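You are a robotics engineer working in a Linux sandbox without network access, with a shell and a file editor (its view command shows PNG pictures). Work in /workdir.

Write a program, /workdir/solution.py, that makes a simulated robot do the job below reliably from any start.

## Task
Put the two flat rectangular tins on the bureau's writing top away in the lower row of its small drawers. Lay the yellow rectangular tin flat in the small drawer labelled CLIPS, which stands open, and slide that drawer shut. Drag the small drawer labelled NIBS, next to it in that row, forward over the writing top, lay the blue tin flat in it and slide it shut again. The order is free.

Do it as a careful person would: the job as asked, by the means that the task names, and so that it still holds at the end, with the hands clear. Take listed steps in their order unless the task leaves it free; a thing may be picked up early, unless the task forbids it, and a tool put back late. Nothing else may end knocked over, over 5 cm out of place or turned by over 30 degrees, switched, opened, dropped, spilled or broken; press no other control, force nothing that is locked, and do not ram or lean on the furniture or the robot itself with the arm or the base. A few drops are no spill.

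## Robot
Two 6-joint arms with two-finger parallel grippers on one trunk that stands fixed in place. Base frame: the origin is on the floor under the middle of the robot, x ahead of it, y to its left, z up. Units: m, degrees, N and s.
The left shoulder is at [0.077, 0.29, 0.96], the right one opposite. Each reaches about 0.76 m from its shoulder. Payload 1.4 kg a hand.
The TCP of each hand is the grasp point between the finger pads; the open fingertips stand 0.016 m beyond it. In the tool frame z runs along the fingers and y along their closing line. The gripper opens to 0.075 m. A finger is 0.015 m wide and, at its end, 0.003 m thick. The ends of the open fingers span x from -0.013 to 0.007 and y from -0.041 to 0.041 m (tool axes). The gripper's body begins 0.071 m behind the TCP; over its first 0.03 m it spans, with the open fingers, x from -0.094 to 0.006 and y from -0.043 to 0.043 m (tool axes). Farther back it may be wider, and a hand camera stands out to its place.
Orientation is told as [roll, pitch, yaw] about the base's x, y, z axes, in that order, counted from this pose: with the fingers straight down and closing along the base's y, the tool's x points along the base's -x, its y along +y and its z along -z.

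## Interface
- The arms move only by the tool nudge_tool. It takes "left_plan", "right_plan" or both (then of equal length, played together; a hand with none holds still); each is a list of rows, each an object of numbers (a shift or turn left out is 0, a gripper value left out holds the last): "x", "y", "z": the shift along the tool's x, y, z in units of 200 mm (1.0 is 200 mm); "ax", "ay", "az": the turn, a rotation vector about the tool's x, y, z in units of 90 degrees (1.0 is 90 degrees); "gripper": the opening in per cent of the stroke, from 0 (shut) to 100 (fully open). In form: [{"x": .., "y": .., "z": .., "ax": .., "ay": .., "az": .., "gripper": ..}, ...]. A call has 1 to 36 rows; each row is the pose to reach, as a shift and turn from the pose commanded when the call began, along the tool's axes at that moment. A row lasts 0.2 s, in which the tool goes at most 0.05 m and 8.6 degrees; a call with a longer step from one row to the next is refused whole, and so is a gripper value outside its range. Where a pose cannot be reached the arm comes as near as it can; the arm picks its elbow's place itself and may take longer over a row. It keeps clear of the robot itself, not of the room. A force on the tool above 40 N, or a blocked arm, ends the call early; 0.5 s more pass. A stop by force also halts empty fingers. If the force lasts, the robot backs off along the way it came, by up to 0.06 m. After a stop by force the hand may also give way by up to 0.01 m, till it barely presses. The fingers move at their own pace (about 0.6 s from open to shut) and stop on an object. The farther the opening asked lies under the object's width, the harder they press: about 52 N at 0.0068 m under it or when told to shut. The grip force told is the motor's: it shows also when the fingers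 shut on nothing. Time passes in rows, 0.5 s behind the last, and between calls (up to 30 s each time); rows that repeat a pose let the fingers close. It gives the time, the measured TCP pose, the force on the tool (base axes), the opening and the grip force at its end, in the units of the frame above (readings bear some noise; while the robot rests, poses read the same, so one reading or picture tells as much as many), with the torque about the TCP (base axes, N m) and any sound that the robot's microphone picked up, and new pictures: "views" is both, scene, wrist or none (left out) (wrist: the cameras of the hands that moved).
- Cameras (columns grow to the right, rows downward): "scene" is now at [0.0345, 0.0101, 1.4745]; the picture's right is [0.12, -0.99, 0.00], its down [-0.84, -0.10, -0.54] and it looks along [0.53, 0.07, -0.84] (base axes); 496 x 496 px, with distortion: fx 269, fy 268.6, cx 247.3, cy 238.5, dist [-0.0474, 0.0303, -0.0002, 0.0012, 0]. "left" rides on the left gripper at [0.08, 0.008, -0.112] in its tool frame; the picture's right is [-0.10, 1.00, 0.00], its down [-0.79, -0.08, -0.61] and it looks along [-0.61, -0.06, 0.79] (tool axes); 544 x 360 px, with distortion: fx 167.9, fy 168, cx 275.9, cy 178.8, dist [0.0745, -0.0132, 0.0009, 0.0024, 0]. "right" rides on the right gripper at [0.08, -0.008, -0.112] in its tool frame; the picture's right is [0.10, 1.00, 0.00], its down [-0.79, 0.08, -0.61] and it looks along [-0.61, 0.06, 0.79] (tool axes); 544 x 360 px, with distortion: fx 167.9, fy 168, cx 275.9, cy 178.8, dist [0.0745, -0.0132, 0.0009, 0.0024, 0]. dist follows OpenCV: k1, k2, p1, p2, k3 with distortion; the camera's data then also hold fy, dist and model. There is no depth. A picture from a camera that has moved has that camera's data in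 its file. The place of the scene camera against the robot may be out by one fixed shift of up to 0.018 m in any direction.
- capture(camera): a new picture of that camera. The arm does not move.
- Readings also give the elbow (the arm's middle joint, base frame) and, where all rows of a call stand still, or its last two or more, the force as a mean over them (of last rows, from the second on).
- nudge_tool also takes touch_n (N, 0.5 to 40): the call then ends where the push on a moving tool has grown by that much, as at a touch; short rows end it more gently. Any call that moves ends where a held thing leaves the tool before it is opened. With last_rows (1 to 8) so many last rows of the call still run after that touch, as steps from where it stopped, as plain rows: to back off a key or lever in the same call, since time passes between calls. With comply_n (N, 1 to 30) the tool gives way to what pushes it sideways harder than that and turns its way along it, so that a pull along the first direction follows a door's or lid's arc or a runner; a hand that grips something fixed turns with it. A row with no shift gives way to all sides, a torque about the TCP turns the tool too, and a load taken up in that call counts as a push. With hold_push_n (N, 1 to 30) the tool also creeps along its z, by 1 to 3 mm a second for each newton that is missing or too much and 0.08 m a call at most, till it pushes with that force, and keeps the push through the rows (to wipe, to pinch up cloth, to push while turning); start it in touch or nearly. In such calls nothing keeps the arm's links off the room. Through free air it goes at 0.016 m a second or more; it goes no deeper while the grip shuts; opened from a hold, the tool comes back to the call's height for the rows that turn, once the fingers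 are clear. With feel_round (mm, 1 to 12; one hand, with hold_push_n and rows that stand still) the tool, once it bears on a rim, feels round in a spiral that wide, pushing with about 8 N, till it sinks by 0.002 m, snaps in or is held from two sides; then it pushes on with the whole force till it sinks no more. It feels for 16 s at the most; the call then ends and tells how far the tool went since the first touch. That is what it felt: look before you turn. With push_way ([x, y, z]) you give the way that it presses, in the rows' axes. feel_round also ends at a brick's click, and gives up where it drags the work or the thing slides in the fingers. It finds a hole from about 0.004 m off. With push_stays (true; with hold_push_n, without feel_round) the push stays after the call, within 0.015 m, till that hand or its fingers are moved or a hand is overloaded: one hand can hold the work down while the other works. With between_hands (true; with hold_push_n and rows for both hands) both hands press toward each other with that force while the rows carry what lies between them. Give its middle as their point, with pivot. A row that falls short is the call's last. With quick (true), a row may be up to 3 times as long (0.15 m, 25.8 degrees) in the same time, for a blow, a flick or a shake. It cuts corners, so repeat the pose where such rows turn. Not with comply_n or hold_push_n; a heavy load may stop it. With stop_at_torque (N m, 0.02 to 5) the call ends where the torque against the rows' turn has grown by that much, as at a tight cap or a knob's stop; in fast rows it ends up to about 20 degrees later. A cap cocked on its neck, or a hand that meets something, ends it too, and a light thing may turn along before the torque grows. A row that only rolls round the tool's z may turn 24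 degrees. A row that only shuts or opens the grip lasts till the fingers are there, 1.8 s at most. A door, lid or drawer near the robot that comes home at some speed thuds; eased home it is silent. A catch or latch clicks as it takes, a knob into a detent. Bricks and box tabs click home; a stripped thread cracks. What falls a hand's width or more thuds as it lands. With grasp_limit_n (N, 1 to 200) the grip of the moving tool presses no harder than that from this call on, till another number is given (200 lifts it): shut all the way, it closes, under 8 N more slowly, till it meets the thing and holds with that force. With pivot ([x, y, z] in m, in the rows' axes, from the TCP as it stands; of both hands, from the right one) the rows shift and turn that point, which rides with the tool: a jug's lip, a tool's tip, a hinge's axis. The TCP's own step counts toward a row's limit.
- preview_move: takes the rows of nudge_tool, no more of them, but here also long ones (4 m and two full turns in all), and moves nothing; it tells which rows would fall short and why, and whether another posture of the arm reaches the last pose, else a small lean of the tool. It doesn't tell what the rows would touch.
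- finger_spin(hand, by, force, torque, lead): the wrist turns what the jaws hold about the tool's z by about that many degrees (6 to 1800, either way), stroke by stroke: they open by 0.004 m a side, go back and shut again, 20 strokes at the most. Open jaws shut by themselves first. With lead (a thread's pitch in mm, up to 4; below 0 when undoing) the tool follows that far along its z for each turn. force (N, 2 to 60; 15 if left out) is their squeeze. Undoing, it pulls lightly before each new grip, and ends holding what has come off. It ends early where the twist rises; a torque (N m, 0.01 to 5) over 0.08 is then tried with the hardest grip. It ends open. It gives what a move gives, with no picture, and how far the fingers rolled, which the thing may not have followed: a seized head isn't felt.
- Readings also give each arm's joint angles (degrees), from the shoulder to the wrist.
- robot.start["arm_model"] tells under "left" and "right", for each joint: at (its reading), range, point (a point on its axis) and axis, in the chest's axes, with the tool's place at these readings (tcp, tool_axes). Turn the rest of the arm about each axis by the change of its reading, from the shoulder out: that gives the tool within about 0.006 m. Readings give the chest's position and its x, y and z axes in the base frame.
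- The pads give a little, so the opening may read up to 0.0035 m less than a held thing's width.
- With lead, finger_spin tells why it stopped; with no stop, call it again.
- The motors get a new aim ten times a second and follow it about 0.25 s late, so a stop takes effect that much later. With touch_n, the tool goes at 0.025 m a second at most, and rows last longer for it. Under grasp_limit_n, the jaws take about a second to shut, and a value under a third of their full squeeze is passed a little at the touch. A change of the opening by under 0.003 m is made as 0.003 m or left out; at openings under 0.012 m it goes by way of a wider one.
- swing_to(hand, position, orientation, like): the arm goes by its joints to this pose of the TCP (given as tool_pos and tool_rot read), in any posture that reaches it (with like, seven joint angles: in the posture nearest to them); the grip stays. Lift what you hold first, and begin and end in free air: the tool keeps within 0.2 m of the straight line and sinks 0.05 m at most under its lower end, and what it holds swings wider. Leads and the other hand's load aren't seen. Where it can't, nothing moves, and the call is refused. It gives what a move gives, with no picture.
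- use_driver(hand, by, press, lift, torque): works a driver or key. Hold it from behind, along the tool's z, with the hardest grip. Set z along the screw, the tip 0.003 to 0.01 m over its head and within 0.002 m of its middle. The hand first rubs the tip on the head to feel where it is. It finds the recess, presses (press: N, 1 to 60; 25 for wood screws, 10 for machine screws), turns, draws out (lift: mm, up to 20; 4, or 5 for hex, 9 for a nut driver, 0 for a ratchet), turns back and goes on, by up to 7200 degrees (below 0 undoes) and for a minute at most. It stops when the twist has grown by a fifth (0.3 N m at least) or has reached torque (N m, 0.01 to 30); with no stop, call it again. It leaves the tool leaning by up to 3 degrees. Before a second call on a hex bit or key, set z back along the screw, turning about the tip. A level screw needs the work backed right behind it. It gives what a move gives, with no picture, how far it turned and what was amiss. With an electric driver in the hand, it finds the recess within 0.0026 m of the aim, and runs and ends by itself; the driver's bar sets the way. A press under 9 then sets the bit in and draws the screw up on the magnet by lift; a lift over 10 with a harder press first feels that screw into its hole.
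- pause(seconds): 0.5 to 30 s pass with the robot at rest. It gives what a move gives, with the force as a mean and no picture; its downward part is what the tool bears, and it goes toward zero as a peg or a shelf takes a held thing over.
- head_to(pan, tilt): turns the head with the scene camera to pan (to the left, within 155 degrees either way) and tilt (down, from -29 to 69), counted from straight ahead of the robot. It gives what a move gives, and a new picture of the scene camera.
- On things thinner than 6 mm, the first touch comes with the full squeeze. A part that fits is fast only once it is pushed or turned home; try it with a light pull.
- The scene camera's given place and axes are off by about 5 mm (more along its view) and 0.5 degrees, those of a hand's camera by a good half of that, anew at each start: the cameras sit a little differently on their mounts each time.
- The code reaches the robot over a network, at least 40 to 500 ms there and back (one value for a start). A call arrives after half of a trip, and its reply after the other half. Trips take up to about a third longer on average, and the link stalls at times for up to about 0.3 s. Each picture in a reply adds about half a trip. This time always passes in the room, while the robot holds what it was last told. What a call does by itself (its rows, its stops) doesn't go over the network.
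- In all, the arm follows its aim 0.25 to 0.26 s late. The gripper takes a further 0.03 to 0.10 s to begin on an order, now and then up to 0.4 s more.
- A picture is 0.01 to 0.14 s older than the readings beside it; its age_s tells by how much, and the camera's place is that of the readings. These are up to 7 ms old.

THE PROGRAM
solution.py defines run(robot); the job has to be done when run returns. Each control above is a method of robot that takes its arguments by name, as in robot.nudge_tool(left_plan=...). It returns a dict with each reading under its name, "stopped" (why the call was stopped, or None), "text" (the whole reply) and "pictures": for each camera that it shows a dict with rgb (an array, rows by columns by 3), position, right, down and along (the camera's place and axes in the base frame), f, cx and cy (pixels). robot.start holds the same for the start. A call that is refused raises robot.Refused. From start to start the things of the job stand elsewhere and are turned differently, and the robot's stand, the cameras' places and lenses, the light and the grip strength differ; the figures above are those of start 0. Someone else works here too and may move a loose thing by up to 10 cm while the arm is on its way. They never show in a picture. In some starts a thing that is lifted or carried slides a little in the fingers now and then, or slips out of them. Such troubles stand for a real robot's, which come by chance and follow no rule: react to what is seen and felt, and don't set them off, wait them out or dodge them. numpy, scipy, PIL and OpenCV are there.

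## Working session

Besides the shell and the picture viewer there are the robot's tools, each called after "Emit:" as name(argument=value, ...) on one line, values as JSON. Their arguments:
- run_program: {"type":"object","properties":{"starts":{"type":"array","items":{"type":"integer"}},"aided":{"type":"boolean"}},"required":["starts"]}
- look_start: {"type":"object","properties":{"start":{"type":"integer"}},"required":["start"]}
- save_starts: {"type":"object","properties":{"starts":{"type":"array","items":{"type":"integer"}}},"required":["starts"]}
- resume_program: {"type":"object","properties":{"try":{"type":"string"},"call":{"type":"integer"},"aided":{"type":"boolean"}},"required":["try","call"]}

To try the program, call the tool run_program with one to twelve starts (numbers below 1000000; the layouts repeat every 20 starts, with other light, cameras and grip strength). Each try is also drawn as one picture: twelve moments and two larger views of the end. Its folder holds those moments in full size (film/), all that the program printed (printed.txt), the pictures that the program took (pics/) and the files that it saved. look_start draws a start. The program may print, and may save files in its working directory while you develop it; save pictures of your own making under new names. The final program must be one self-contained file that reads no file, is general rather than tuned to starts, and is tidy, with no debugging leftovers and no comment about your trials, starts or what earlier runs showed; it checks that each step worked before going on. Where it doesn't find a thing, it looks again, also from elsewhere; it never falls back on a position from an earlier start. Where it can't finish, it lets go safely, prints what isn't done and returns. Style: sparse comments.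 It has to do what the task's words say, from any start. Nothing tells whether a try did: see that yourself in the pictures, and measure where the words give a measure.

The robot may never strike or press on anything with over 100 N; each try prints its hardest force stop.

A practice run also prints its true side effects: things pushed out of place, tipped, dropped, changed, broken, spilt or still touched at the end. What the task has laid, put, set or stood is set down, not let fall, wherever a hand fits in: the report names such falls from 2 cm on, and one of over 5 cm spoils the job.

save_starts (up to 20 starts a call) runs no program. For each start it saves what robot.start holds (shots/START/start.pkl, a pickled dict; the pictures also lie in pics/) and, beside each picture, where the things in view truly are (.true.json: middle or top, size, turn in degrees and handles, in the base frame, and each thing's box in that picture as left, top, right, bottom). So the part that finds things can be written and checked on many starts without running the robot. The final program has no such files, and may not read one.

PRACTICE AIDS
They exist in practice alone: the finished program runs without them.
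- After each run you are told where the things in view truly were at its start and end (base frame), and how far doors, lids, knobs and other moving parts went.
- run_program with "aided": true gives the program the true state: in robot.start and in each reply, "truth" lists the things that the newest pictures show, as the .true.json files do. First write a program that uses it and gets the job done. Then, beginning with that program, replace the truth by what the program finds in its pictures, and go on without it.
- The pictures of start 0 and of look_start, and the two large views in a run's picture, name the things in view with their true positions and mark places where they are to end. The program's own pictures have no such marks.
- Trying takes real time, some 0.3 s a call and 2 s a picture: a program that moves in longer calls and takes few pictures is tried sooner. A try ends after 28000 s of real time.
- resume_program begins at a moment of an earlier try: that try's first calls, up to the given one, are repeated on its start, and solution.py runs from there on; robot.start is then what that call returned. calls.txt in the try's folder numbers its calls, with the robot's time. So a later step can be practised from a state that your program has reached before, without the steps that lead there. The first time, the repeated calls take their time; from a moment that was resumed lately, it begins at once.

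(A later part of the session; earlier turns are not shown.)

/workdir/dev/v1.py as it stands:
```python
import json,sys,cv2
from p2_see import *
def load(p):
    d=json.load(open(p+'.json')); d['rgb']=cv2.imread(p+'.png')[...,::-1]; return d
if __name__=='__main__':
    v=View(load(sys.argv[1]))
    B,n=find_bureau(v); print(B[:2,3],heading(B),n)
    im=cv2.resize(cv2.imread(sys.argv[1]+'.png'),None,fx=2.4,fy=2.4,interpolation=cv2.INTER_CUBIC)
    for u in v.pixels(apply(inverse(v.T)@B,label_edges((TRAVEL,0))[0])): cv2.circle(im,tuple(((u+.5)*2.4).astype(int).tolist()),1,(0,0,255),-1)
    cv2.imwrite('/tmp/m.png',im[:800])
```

Emit:
run_program(starts=[150,151,152,153,154,155,156,157,158,159])

```text
start 150: the program ran to its end; ended at 318 s after 128 calls; force stops 0; side effects: none; picture: runs/042_start150/film.png
truly, at the start (base frame, m): paper clip tin middle [0.512, 0.088, 0.782], turned -178.0 degrees; pigeon clips top [0.74, 0.086, 0.794], turned 0.0 degrees; clips drawer middle [0.708, 0.086, 0.812], slid to 0.112 (shut 0.0, open 0.112); nibs drawer middle [0.82, -0.064, 0.812], slid to 0.0 (shut 0.0, open 0.112); nib tin middle [0.548, -0.041, 0.782], turned 73.0 degrees; label pad middle [0.65, 0.5, 0.807], turned 0.0 degrees; polishing block middle [0.566, -0.278, 0.792], turned -80.0 degrees
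truly, at the end (base frame, m): clips drawer middle [0.82, 0.086, 0.812], slid to -0.0 (shut 0.0, open 0.112); nibs drawer middle [0.82, -0.064, 0.812], slid to -0.0 (shut 0.0, open 0.112); nib tin middle [0.827, -0.083, 0.8], turned 89.0 degrees; polishing block middle [0.566, -0.278, 0.792], turned -80.0 degrees; label pad middle [0.65, 0.5, 0.807], turned 0.0 degrees; beeswax tin middle [0.696, -0.33, 0.787], turned -90.0 degrees
truly, parts that move: clips drawer slides from 0 (shut) to 112 (open) mm: 112 at the start, -0 to 112 on the way, -0 at the end; nibs drawer slides from 0 (shut) to 112 (open) mm: 0 at the start, 0 to 112 on the way, -0 at the end; bills drawer slides from 0 (shut) to 112 (open) mm: 0 at the start, 0 to 0 on the way, 0 at the end; receipts drawer slides from 0 (shut) to 112 (open) mm: 0 at the start, 0 to 0 on the way, 0 at the end; top bureau drawer slides from 0 (shut) to 304 (open) mm: 0 at the start, 0 to 0 on the way, 0 at the end; recipes drawer slides from 0 (shut) to 112 (open) mm: 0 at the start, 0 to 0 on the way, 0 at the end; sealing wax drawer slides from 0 (shut) to 112 (open) mm: 0 at the start, 0 to 0 on the way, 0 at the end; left cookbook cupboard door turns from 0 (shut) to 100 (open) degrees: 0 at the start, 0 to 0 on the way, 0 at the end

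start 151: the program ran to its end; ended at 324 s after 138 calls; force stops 0; side effects: none; picture: runs/042_start151/film.png
truly, at the start (base frame, m): paper clip tin middle [0.456, 0.236, 0.782], turned 86.0 degrees; pigeon clips top [0.69, 0.236, 0.794], turned 0.0 degrees; clips drawer middle [0.658, 0.236, 0.812], slid to 0.112 (shut 0.0, open 0.112); nibs drawer middle [0.77, 0.086, 0.812], slid to 0.0 (shut 0.0, open 0.112); nib tin middle [0.539, 0.057, 0.782], turned 78.0 degrees; polishing block middle [0.562, -0.18, 0.792], turned -80.0 degrees; beeswax tin middle [0.646, -0.18, 0.787], turned -90.0 degrees
truly, at the end (base frame, m): clips drawer middle [0.77, 0.236, 0.812], slid to -0.0 (shut 0.0, open 0.112); nibs drawer middle [0.77, 0.086, 0.812], slid to -0.0 (shut 0.0, open 0.112); polishing block middle [0.562, -0.18, 0.792], turned -80.0 degrees; beeswax tin middle [0.646, -0.18, 0.787], turned -90.0 degrees
truly, parts that move: clips drawer slides from 0 (shut) to 112 (open) mm: 112 at the start, -0 to 112 on the way, -0 at the end; nibs drawer slides from 0 (shut) to 112 (open) mm: 0 at the start, 0 to 112 on the way, -0 at the end; bills drawer slides from 0 (shut) to 112 (open) mm: 0 at the start, 0 to 0 on the way, 0 at the end; receipts drawer slides from 0 (shut) to 112 (open) mm: 0 at the start, 0 to 0 on the way, 0 at the end; left cookbook cupboard door turns from 0 (shut) to 100 (open) degrees: 0 at the start, 0 to 0 on the way, 0 at the end; top bureau drawer slides from 0 (shut) to 304 (open) mm: 0 at the start, 0 to 0 on the way, 0 at the end; recipes drawer slides from 0 (shut) to 112 (open) mm: 0 at the start, 0 to 0 on the way, 0 at the end; sealing wax drawer slides from 0 (shut) to 112 (open) mm: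 0 at the start, 0 to 0 on the way, 0 at the end

start 152: the program ran to its end; ended at 372 s after 153 calls; force stops 0; side effects: none; picture: runs/042_start152/film.png
truly, at the start (base frame, m): paper clip tin middle [0.58, -0.002, 0.782], turned 44.0 degrees; pigeon clips top [0.74, -0.014, 0.794], turned 0.0 degrees; clips drawer middle [0.708, -0.014, 0.812], slid to 0.112 (shut 0.0, open 0.112); nibs drawer middle [0.82, -0.164, 0.812], slid to 0.0 (shut 0.0, open 0.112); nib tin middle [0.515, -0.194, 0.782], turned 159.0 degrees; polishing block middle [0.566, -0.366, 0.792], turned -80.0 degrees; label pad middle [0.65, 0.4, 0.807], turned 0.0 degrees
truly, at the end (base frame, m): paper clip tin middle [0.839, -0.023, 0.8], turned 94.0 degrees; clips drawer middle [0.82, -0.014, 0.812], slid to -0.0 (shut 0.0, open 0.112); nibs drawer middle [0.82, -0.164, 0.812], slid to -0.0 (shut 0.0, open 0.112); nib tin middle [0.843, -0.174, 0.8], turned 90.0 degrees; polishing block middle [0.566, -0.366, 0.792], turned -80.0 degrees; label pad middle [0.65, 0.4, 0.807], turned 0.0 degrees
truly, parts that move: clips drawer slides from 0 (shut) to 112 (open) mm: 112 at the start, -0 to 112 on the way, -0 at the end; nibs drawer slides from 0 (shut) to 112 (open) mm: 0 at the start, 0 to 112 on the way, -0 at the end; recipes drawer slides from 0 (shut) to 112 (open) mm: 0 at the start, 0 to 0 on the way, 0 at the end; receipts drawer slides from 0 (shut) to 112 (open) mm: 0 at the start, 0 to 0 on the way, 0 at the end; sealing wax drawer slides from 0 (shut) to 112 (open) mm: 0 at the start, 0 to 0 on the way, 0 at the end; coins drawer slides from 0 (shut) to 112 (open) mm: 0 at the start, 0 to 0 on the way, 0 at the end; top bureau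 drawer slides from 0 (shut) to 304 (open) mm: 0 at the start, 0 to 0 on the way, 0 at the end; spare keys drawer slides from 0 (shut) to 112 (open) mm: 0 at the start, 0 to 0 on the way, 0 at the end

start 153: the program ran to its end; ended at 337 s after 142 calls; force stops 0; side effects: none; picture: runs/042_start153/film.png
truly, at the start (base frame, m): paper clip tin middle [0.565, 0.111, 0.782], turned -66.0 degrees; pigeon clips top [0.74, 0.086, 0.794], turned 0.0 degrees; clips drawer middle [0.708, 0.086, 0.812], slid to 0.112 (shut 0.0, open 0.112); nibs drawer middle [0.82, -0.064, 0.812], slid to 0.0 (shut 0.0, open 0.112); nib tin middle [0.591, 0.014, 0.782], turned 149.0 degrees; polishing block middle [0.566, -0.3, 0.792], turned -80.0 degrees
truly, at the end (base frame, m): clips drawer middle [0.82, 0.086, 0.812], slid to -0.0 (shut 0.0, open 0.112); nibs drawer middle [0.82, -0.064, 0.812], slid to -0.0 (shut 0.0, open 0.112); nib tin middle [0.841, -0.08, 0.8], turned 92.0 degrees; polishing block middle [0.566, -0.3, 0.792], turned -80.0 degrees; label pad middle [0.65, 0.5, 0.807], turned 0.0 degrees; beeswax tin middle [0.696, -0.33, 0.787], turned -90.0 degrees
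truly, parts that move: clips drawer slides from 0 (shut) to 112 (open) mm: 112 at the start, -0 to 112 on the way, -0 at the end; nibs drawer slides from 0 (shut) to 112 (open) mm: 0 at the start, 0 to 112 on the way, -0 at the end; bills drawer slides from 0 (shut) to 112 (open) mm: 0 at the start, 0 to 0 on the way, 0 at the end; top bureau drawer slides from 0 (shut) to 304 (open) mm: 0 at the start, 0 to 0 on the way, 0 at the end; receipts drawer slides from 0 (shut) to 112 (open) mm: 0 at the start, 0 to 0 on the way, 0 at the end; sealing wax drawer slides from 0 (shut) to 112 (open) mm: 0 at the start, 0 to 0 on the way, 0 at the end; recipes drawer slides from 0 (shut) to 112 (open) mm: 0 at the start, 0 to 0 on the way, 0 at the end; middle bureau drawer slides from 0 (shut) to 304 (open) mm: 0 at the start, 0 to 0 on the way, 0 at the end

start 154: the program ran to its end; ended at 302 s after 139 calls; force stops 0; side effects: none; picture: runs/042_start154/film.png
truly, at the start (base frame, m): paper clip tin middle [0.529, -0.108, 0.782], turned 46.0 degrees; clips drawer middle [0.708, -0.114, 0.812], slid to 0.112 (shut 0.0, open 0.112); nibs drawer middle [0.82, -0.264, 0.812], slid to 0.0 (shut 0.0, open 0.112); nib tin middle [0.621, -0.181, 0.782], turned -170.0 degrees; polishing block middle [0.594, -0.53, 0.792], turned -80.0 degrees
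truly, at the end (base frame, m): paper clip tin middle [0.847, -0.122, 0.8], turned 90.0 degrees; clips drawer middle [0.82, -0.114, 0.812], slid to -0.0 (shut 0.0, open 0.112); nibs drawer middle [0.82, -0.264, 0.812], slid to -0.0 (shut 0.0, open 0.112); label pad middle [0.65, 0.3, 0.807], turned 0.0 degrees; polishing block middle [0.594, -0.53, 0.792], turned -80.0 degrees
truly, parts that move: clips drawer slides from 0 (shut) to 112 (open) mm: 112 at the start, -0 to 112 on the way, -0 at the end; nibs drawer slides from 0 (shut) to 112 (open) mm: 0 at the start, 0 to 112 on the way, -0 at the end; receipts drawer slides from 0 (shut) to 112 (open) mm: 0 at the start, 0 to 0 on the way, 0 at the end; recipes drawer slides from 0 (shut) to 112 (open) mm: 0 at the start, 0 to 0 on the way, 0 at the end; top bureau drawer slides from 0 (shut) to 304 (open) mm: 0 at the start, 0 to 0 on the way, 0 at the end; sealing wax drawer slides from 0 (shut) to 112 (open) mm: 0 at the start, 0 to 0 on the way, 0 at the end; bills drawer slides from 0 (shut) to 112 (open) mm: 0 at the start, 0 to 0 on the way, 0 at the end; coins drawer slides from 0 (shut) to 112 (open) mm: 0 at the start, 0 to 0 on the way, 0 at the end

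start 155: the program ran to its end; ended at 280 s after 122 calls; force stops 0; side effects: none; picture: runs/042_start155/film.png
truly, at the start (base frame, m): paper clip tin middle [0.606, 0.248, 0.782], turned -106.0 degrees; clips drawer middle [0.708, 0.186, 0.812], slid to 0.112 (shut 0.0, open 0.112); nibs drawer middle [0.82, 0.036, 0.812], slid to 0.0 (shut 0.0, open 0.112); nib tin middle [0.545, 0.043, 0.782], turned 94.0 degrees; label pad middle [0.65, 0.6, 0.807], turned 0.0 degrees; polishing block middle [0.601, -0.23, 0.792], turned -80.0 degrees
truly, at the end (base frame, m): clips drawer middle [0.82, 0.186, 0.812], slid to -0.0 (shut 0.0, open 0.112); nibs drawer middle [0.82, 0.036, 0.812], slid to -0.0 (shut 0.0, open 0.112); polishing block middle [0.601, -0.23, 0.792], turned -80.0 degrees; beeswax tin middle [0.696, -0.23, 0.787], turned -90.0 degrees
truly, parts that move: clips drawer slides from 0 (shut) to 112 (open) mm: 112 at the start, -0 to 112 on the way, -0 at the end; nibs drawer slides from 0 (shut) to 112 (open) mm: 0 at the start, 0 to 112 on the way, -0 at the end; bills drawer slides from 0 (shut) to 112 (open) mm: 0 at the start, 0 to 0 on the way, 0 at the end; receipts drawer slides from 0 (shut) to 112 (open) mm: 0 at the start, 0 to 0 on the way, 0 at the end; top bureau drawer slides from 0 (shut) to 304 (open) mm: 0 at the start, 0 to 0 on the way, 0 at the end; recipes drawer slides from 0 (shut) to 112 (open) mm: 0 at the start, 0 to 0 on the way, 0 at the end; sealing wax drawer slides from 0 (shut) to 112 (open) mm: 0 at the start, 0 to 0 on the way, 0 at the end; middle bureau drawer slides from 0 (shut) to 304 (open) mm: 0 at the start, 0 to 0 on the way, 0 at the end

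start 156: the program ran to its end; ended at 342 s after 142 calls; force stops 0; side effects: none; picture: runs/042_start156/film.png
truly, at the start (base frame, m): paper clip tin middle [0.532, 0.044, 0.782], turned -88.0 degrees; clips drawer middle [0.708, 0.086, 0.812], slid to 0.112 (shut 0.0, open 0.112); nibs drawer middle [0.82, -0.064, 0.812], slid to 0.0 (shut 0.0, open 0.112); nib tin middle [0.553, -0.034, 0.782], turned 56.0 degrees; polishing block middle [0.566, -0.282, 0.792], turned -80.0 degrees; beeswax tin middle [0.696, -0.33, 0.787], turned -90.0 degrees; top bureau drawer middle [0.657, -0.14, 0.648], slid to 0.0 (shut 0.0, open 0.304)
truly, at the end (base frame, m): clips drawer middle [0.82, 0.086, 0.812], slid to -0.0 (shut 0.0, open 0.112); nibs drawer middle [0.82, -0.064, 0.812], slid to -0.0 (shut 0.0, open 0.112); nib tin middle [0.844, -0.075, 0.8], turned 89.0 degrees; polishing block middle [0.566, -0.282, 0.792], turned -80.0 degrees; beeswax tin middle [0.696, -0.33, 0.787], turned -90.0 degrees; label pad middle [0.65, 0.5, 0.807], turned 0.0 degrees
truly, parts that move: clips drawer slides from 0 (shut) to 112 (open) mm: 112 at the start, -0 to 112 on the way, -0 at the end; nibs drawer slides from 0 (shut) to 112 (open) mm: 0 at the start, 0 to 112 on the way, -0 at the end; top bureau drawer slides from 0 (shut) to 304 (open) mm: 0 at the start, 0 to 0 on the way, 0 at the end; bills drawer slides from 0 (shut) to 112 (open) mm: 0 at the start, 0 to 0 on the way, 0 at the end; receipts drawer slides from 0 (shut) to 112 (open) mm: 0 at the start, 0 to 0 on the way, 0 at the end; recipes drawer slides from 0 (shut) to 112 (open) mm: 0 at the start, 0 to 0 on the way, 0 at the end; sealing wax drawer slides from 0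 (shut) to 112 (open) mm: 0 at the start, 0 to 0 on the way, 0 at the end; left cookbook cupboard door turns from 0 (shut) to 100 (open) degrees: 0 at the start, 0 to 0 on the way, 0 at the end

start 157: the program ran to its end; ended at 358 s after 153 calls; force stops 0; side effects: none; picture: runs/042_start157/film.png
truly, at the start (base frame, m): paper clip tin middle [0.574, 0.121, 0.782], turned 62.0 degrees; pigeon clips top [0.74, 0.086, 0.794], turned 0.0 degrees; clips drawer middle [0.708, 0.086, 0.812], slid to 0.112 (shut 0.0, open 0.112); nibs drawer middle [0.82, -0.064, 0.812], slid to 0.0 (shut 0.0, open 0.112); nib tin middle [0.527, -0.039, 0.782], turned -70.0 degrees; polishing block middle [0.605, -0.33, 0.792], turned -80.0 degrees
truly, at the end (base frame, m): clips drawer middle [0.82, 0.086, 0.812], slid to -0.0 (shut 0.0, open 0.112); nibs drawer middle [0.82, -0.064, 0.812], slid to -0.0 (shut 0.0, open 0.112); nib tin middle [0.83, -0.08, 0.8], turned -82.0 degrees; polishing block middle [0.605, -0.33, 0.792], turned -80.0 degrees; beeswax tin middle [0.696, -0.33, 0.787], turned -90.0 degrees; label pad middle [0.65, 0.5, 0.807], turned 0.0 degrees
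truly, parts that move: clips drawer slides from 0 (shut) to 112 (open) mm: 112 at the start, -0 to 112 on the way, -0 at the end; nibs drawer slides from 0 (shut) to 112 (open) mm: 0 at the start, 0 to 112 on the way, -0 at the end; bills drawer slides from 0 (shut) to 112 (open) mm: 0 at the start, 0 to 0 on the way, 0 at the end; receipts drawer slides from 0 (shut) to 112 (open) mm: 0 at the start, 0 to 0 on the way, 0 at the end; top bureau drawer slides from 0 (shut) to 304 (open) mm: 0 at the start, 0 to 0 on the way, 0 at the end; sealing wax drawer slides from 0 (shut) to 112 (open) mm: 0 at the start, 0 to 0 on the way, 0 at the end; recipes drawer slides from 0 (shut) to 112 (open) mm: 0 at the start, 0 to 0 on the way, 0 at the end; middle bureau drawer slides from 0 (shut) to 304 (open) mm: 0 at the start, 0 to 0 on the way, 0 at the end

start 158: the program ran to its end; ended at 363 s after 162 calls; force stops 0; side effects: none; picture: runs/042_start158/film.png
truly, at the start (base frame, m): paper clip tin middle [0.558, 0.077, 0.782], turned 159.0 degrees; pigeon clips top [0.74, 0.086, 0.794], turned 0.0 degrees; clips drawer middle [0.708, 0.086, 0.812], slid to 0.112 (shut 0.0, open 0.112); nibs drawer middle [0.82, -0.064, 0.812], slid to 0.0 (shut 0.0, open 0.112); nib tin middle [0.547, -0.084, 0.782], turned 26.0 degrees; polishing block middle [0.566, -0.285, 0.792], turned -80.0 degrees; label pad middle [0.65, 0.5, 0.807], turned 0.0 degrees
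truly, at the end (base frame, m): clips drawer middle [0.82, 0.086, 0.812], slid to -0.0 (shut 0.0, open 0.112); nibs drawer middle [0.82, -0.064, 0.812], slid to -0.0 (shut 0.0, open 0.112); nib tin middle [0.849, -0.071, 0.8], turned 82.0 degrees; polishing block middle [0.566, -0.285, 0.792], turned -80.0 degrees; beeswax tin middle [0.696, -0.33, 0.787], turned -90.0 degrees; label pad middle [0.65, 0.5, 0.807], turned 0.0 degrees
truly, parts that move: clips drawer slides from 0 (shut) to 112 (open) mm: 112 at the start, -0 to 112 on the way, -0 at the end; nibs drawer slides from 0 (shut) to 112 (open) mm: 0 at the start, 0 to 112 on the way, -0 at the end; bills drawer slides from 0 (shut) to 112 (open) mm: 0 at the start, 0 to 0 on the way, 0 at the end; receipts drawer slides from 0 (shut) to 112 (open) mm: 0 at the start, 0 to 0 on the way, 0 at the end; top bureau drawer slides from 0 (shut) to 304 (open) mm: 0 at the start, 0 to 0 on the way, 0 at the end; recipes drawer slides from 0 (shut) to 112 (open) mm: 0 at the start, 0 to 0 on the way, 0 at the end; left cookbook cupboard door turns from 0 (shut) to 100 (open) degrees: 0 at the start, 0 to 0 on the way, 0 at the end; sealing wax drawer slides from 0 (shut) to 112 (open) mm: 0 at the start, 0 to 0 on the way, 0 at the end

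start 159: the program ran to its end; ended at 518 s after 225 calls; force stops 0; side effects: none; picture: runs/042_start159/film.png
truly, at the start (base frame, m): paper clip tin middle [0.694, -0.299, 0.782], turned -165.0 degrees; pigeon clips top [0.686, -0.44, 0.794], turned -90.0 degrees; clips drawer middle [0.686, -0.408, 0.812], slid to 0.112 (shut 0.0, open 0.112); nibs drawer middle [0.536, -0.52, 0.812], slid to 0.0 (shut 0.0, open 0.112); nib tin middle [0.594, -0.275, 0.782], turned -153.0 degrees; beeswax tin middle [0.27, -0.396, 0.787], turned 180.0 degrees; coins drawer middle [0.236, -0.52, 0.897], slid to 0.0 (shut 0.0, open 0.112); polishing block middle [0.332, -0.266, 0.792], turned -170.0 degrees; spare keys drawer middle [0.236, -0.52, 0.812], slid to 0.0 (shut 0.0, open 0.112); recipes drawer middle [0.386, -0.52, 0.897], slid to 0.0 (shut 0.0, open 0.112); sealing wax drawer middle [0.386, -0.52, 0.812], slid to 0.0 (shut 0.0, open 0.112); jams tin middle [0.392, -0.551, 1.051], turned 178.0 degrees; right cookbook cupboard door middle [0.308, -0.454, 1.287], turned to 0.0 degrees (shut 0.0, open 100.0); receipts drawer middle [0.536, -0.52, 0.897], slid to 0.0 (shut 0.0, open 0.112); top bureau drawer middle [0.46, -0.357, 0.648], slid to 0.0 (shut 0.0, open 0.304); soups tin middle [0.528, -0.55, 1.051], turned -175.0 degrees
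truly, at the end (base frame, m): clips drawer middle [0.686, -0.52, 0.812], slid to -0.0 (shut 0.0, open 0.112); nibs drawer middle [0.536, -0.52, 0.812], slid to -0.0 (shut 0.0, open 0.112); polishing block middle [0.332, -0.266, 0.792], turned -170.0 degrees; beeswax tin middle [0.27, -0.396, 0.787], turned 180.0 degrees; recipes drawer middle [0.386, -0.52, 0.897], slid to 0.0 (shut 0.0, open 0.112); jams tin middle [0.392, -0.551, 1.051], turned 178.0 degrees; bread tin middle [0.266, -0.552, 1.051], turned 167.0 degrees; coins drawer middle [0.236, -0.52, 0.897], slid to 0.0 (shut 0.0, open 0.112); sealing wax drawer middle [0.386, -0.52, 0.812], slid to 0.0 (shut 0.0, open 0.112); spare keys drawer middle [0.236, -0.52, 0.812], slid to 0.0 (shut 0.0, open 0.112); right cookbook cupboard door middle [0.308, -0.454, 1.287], turned to 0.0 degrees (shut 0.0, open 100.0); receipts drawer middle [0.536, -0.52, 0.897], slid to 0.0 (shut 0.0, open 0.112); mocha cup middle [0.341, -0.536, 1.307], turned 129.0 degrees; top bureau drawer middle [0.46, -0.357, 0.648], slid to 0.0 (shut 0.0, open 0.304); mocha cup middle [0.447, -0.54, 1.307], turned 130.0 degrees; cakes tin middle [0.654, -0.553, 1.051], turned 176.0 degrees
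truly, parts that move: clips drawer slides from 0 (shut) to 112 (open) mm: 112 at the start, -0 to 112 on the way, -0 at the end; nibs drawer slides from 0 (shut) to 112 (open) mm: 0 at the start, 0 to 112 on the way, -0 at the end; coins drawer slides from 0 (shut) to 112 (open) mm: 0 at the start, 0 to 0 on the way, 0 at the end; spare keys drawer slides from 0 (shut) to 112 (open) mm: 0 at the start, 0 to 0 on the way, 0 at the end; recipes drawer slides from 0 (shut) to 112 (open) mm: 0 at the start, 0 to 0 on the way, 0 at the end; sealing wax drawer slides from 0 (shut) to 112 (open) mm: 0 at the start, 0 to 0 on the way, 0 at the end; right cookbook cupboard door turns from 0 (shut) to 100 (open) degrees: 0 at the start, 0 to 0 on the way, 0 at the end; receipts drawer slides from 0 (shut) to 112 (open) mm: 0 at the start, 0 to 0 on the way, 0 at the end
```

```bash
cd /workdir/dev; cat fin.py; python3 fin.py 042; for d in ../runs/042_start*; do echo "$d: $(wc -c < $d/printed.txt) bytes printed"; cat $d/printed.txt; done
```

```text
import glob,sys,re,geo
from v1 import *
Ls=geo.layouts(); ims=[]
for run in sorted(sum((glob.glob('/workdir/runs/'+p+'*') for p in sys.argv[1:]),[])):
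    s=int(run.split('start')[-1]); L=Ls[s%20]; B=pose(L['O'],L['Rb'])
    seq=''.join(l.split()[3][0] for l in open(run+'/calls.txt'))
    pics=[p[:-4] for p in sorted(glob.glob(run+'/pics/*.png')) if 'scene' not in p and '/000_' not in p]
    caps=[i for i,c in enumerate(seq) if c=='c']; assert len(caps)==len(pics),(len(caps),len(pics))
    ev=[]; best={}
    for m in re.finditer(r'(n*)s(?=(n*))',seq):
        k=max(j for j,i in enumerate(caps) if i<m.start()); a,b=len(m.group(1)),len(m.group(2))
        C=inverse(B)@View(load(pics[k])).T; y=(C[:3,3]+.13*C[:3,2])[1]
        ev.append('%d:%d/%d'%(m.end(),a,b))
        if b==2 and a>=5: best['CLIPS' if not best or (y>.11 and len(best)==1) else 'NIBS']=k-1
    print(s,len(seq),*ev,open(run+'/printed.txt').read().strip())
    for name in COLUMN:
        if name not in best: ims.append(np.zeros((160,160,3),np.uint8)); continue
        v=View(load(pics[best[name]])); xs,ys=np.arange(160)*-.0013+.07,np.arange(160)*-.0013+.104+COLUMN[name]
        rgb=sample(v.rgb,v.pixels(apply(inverse(v.T)@B,np.c_[(*grid(xs,ys,[FLOOR+.014]),)]))).reshape(160,160,3)
        o=np.ascontiguousarray(np.clip(rgb*1.5,0,255)[...,::-1].astype(np.uint8)); cv2.putText(o,f'{s} {name}',(2,12),0,.4,(255,0,0),1); ims.append(o)
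while len(ims)%8: ims.append(ims[0]*0)
cv2.imwrite('/tmp/m.png',np.vstack([np.hstack(ims[i:i+8]) for i in range(0,len(ims),8)]))
150 128 36:6/2 77:9/3 121:6/2 
151 138 37:7/2 90:9/3 131:7/2 
152 153 60:7/2 68:2/2 104:9/3 146:7/2 
153 142 39:7/2 77:8/3 135:6/2 
154 139 40:6/2 97:9/3 133:6/2 
155 122 37:6/2 76:9/3 116:7/2 
156 142 39:6/2 78:8/3 96:6/3 136:6/2 
157 153 37:6/2 95:9/3 135:7/2 146:2/2 
158 162 63:6/2 102:10/3 119:5/3 156:6/2 
159 225 46:7/3 63:6/3 116:6/2 160:8/3 179:5/3 219:7/2 
../runs/042_start150: 0 bytes printed
../runs/042_start151: 0 bytes printed
../runs/042_start152: 0 bytes printed
../runs/042_start153: 0 bytes printed
../runs/042_start154: 0 bytes printed
../runs/042_start155: 0 bytes printed
../runs/042_start156: 0 bytes printed
../runs/042_start157: 0 bytes printed
../runs/042_start158: 0 bytes printed
../runs/042_start159: 0 bytes printed
```

View /tmp/m.png

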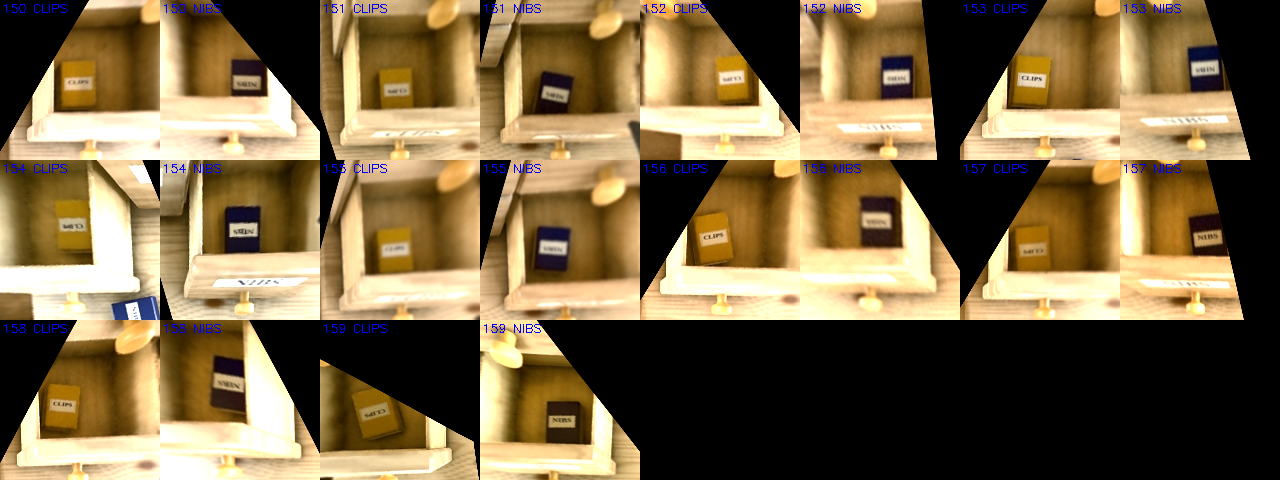

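```bash
cd /workdir/runs; sed -n 1,125p 042_start159/calls.txt | cut -c1-110 | paste - - | column -t -s$'\t' | head -70; ls 042_start159 042_start159/pics | head -100 | tr '\n' ' '
```

```text
042_start159: calls.txt film film.png pics printed.txt solution.py  042_start159/pics: 000_left.json 000_left.png 000_right.json 000_right.png 000_scene.json 000_scene.png 004_scene.json 004_scene.png 007_scene.json 007_scene.png 010_right.json 010_right.png 013_right.json 013_right.png 022_right.json 022_right.png 025_right.json 025_right.png 028_right.json 028_right.png 030_right.json 030_right.png 034_right.json 034_right.png 038_right.json 038_right.png 041_right.json 041_right.png 046_right.json 046_right.png 049_right.json 049_right.png 051_right.json 051_right.png 066_right.json 066_right.png 069_right.json 069_right.png 071_right.json 071_right.png 074_right.json 074_right.png 087_right.json 087_right.png 090_right.json 090_right.png 092_right.json 092_right.png 095_right.json 095_right.png 108_right.json 108_right.png 111_right.json 111_right.png 113_right.json 113_right.png 116_right.json 116_right.png 118_right.json 118_right.png 121_right.json 121_right.png 125_right.json 125_right.png 127_right.json 127_right.png 136_right.json 136_right.png 138_right.json 138_right.png 150_right.json 150_right.png 152_right.json 152_right.png 154_right.json 154_right.png 161_right.json 161_right.png 163_right.json 163_right.png 166_right.json 166_right.png 168_right.json 168_right.png 171_right.json 171_right.png 174_right.json 174_right.png 176_right.json 176_right.png 181_right.json bash: column: command not found
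```

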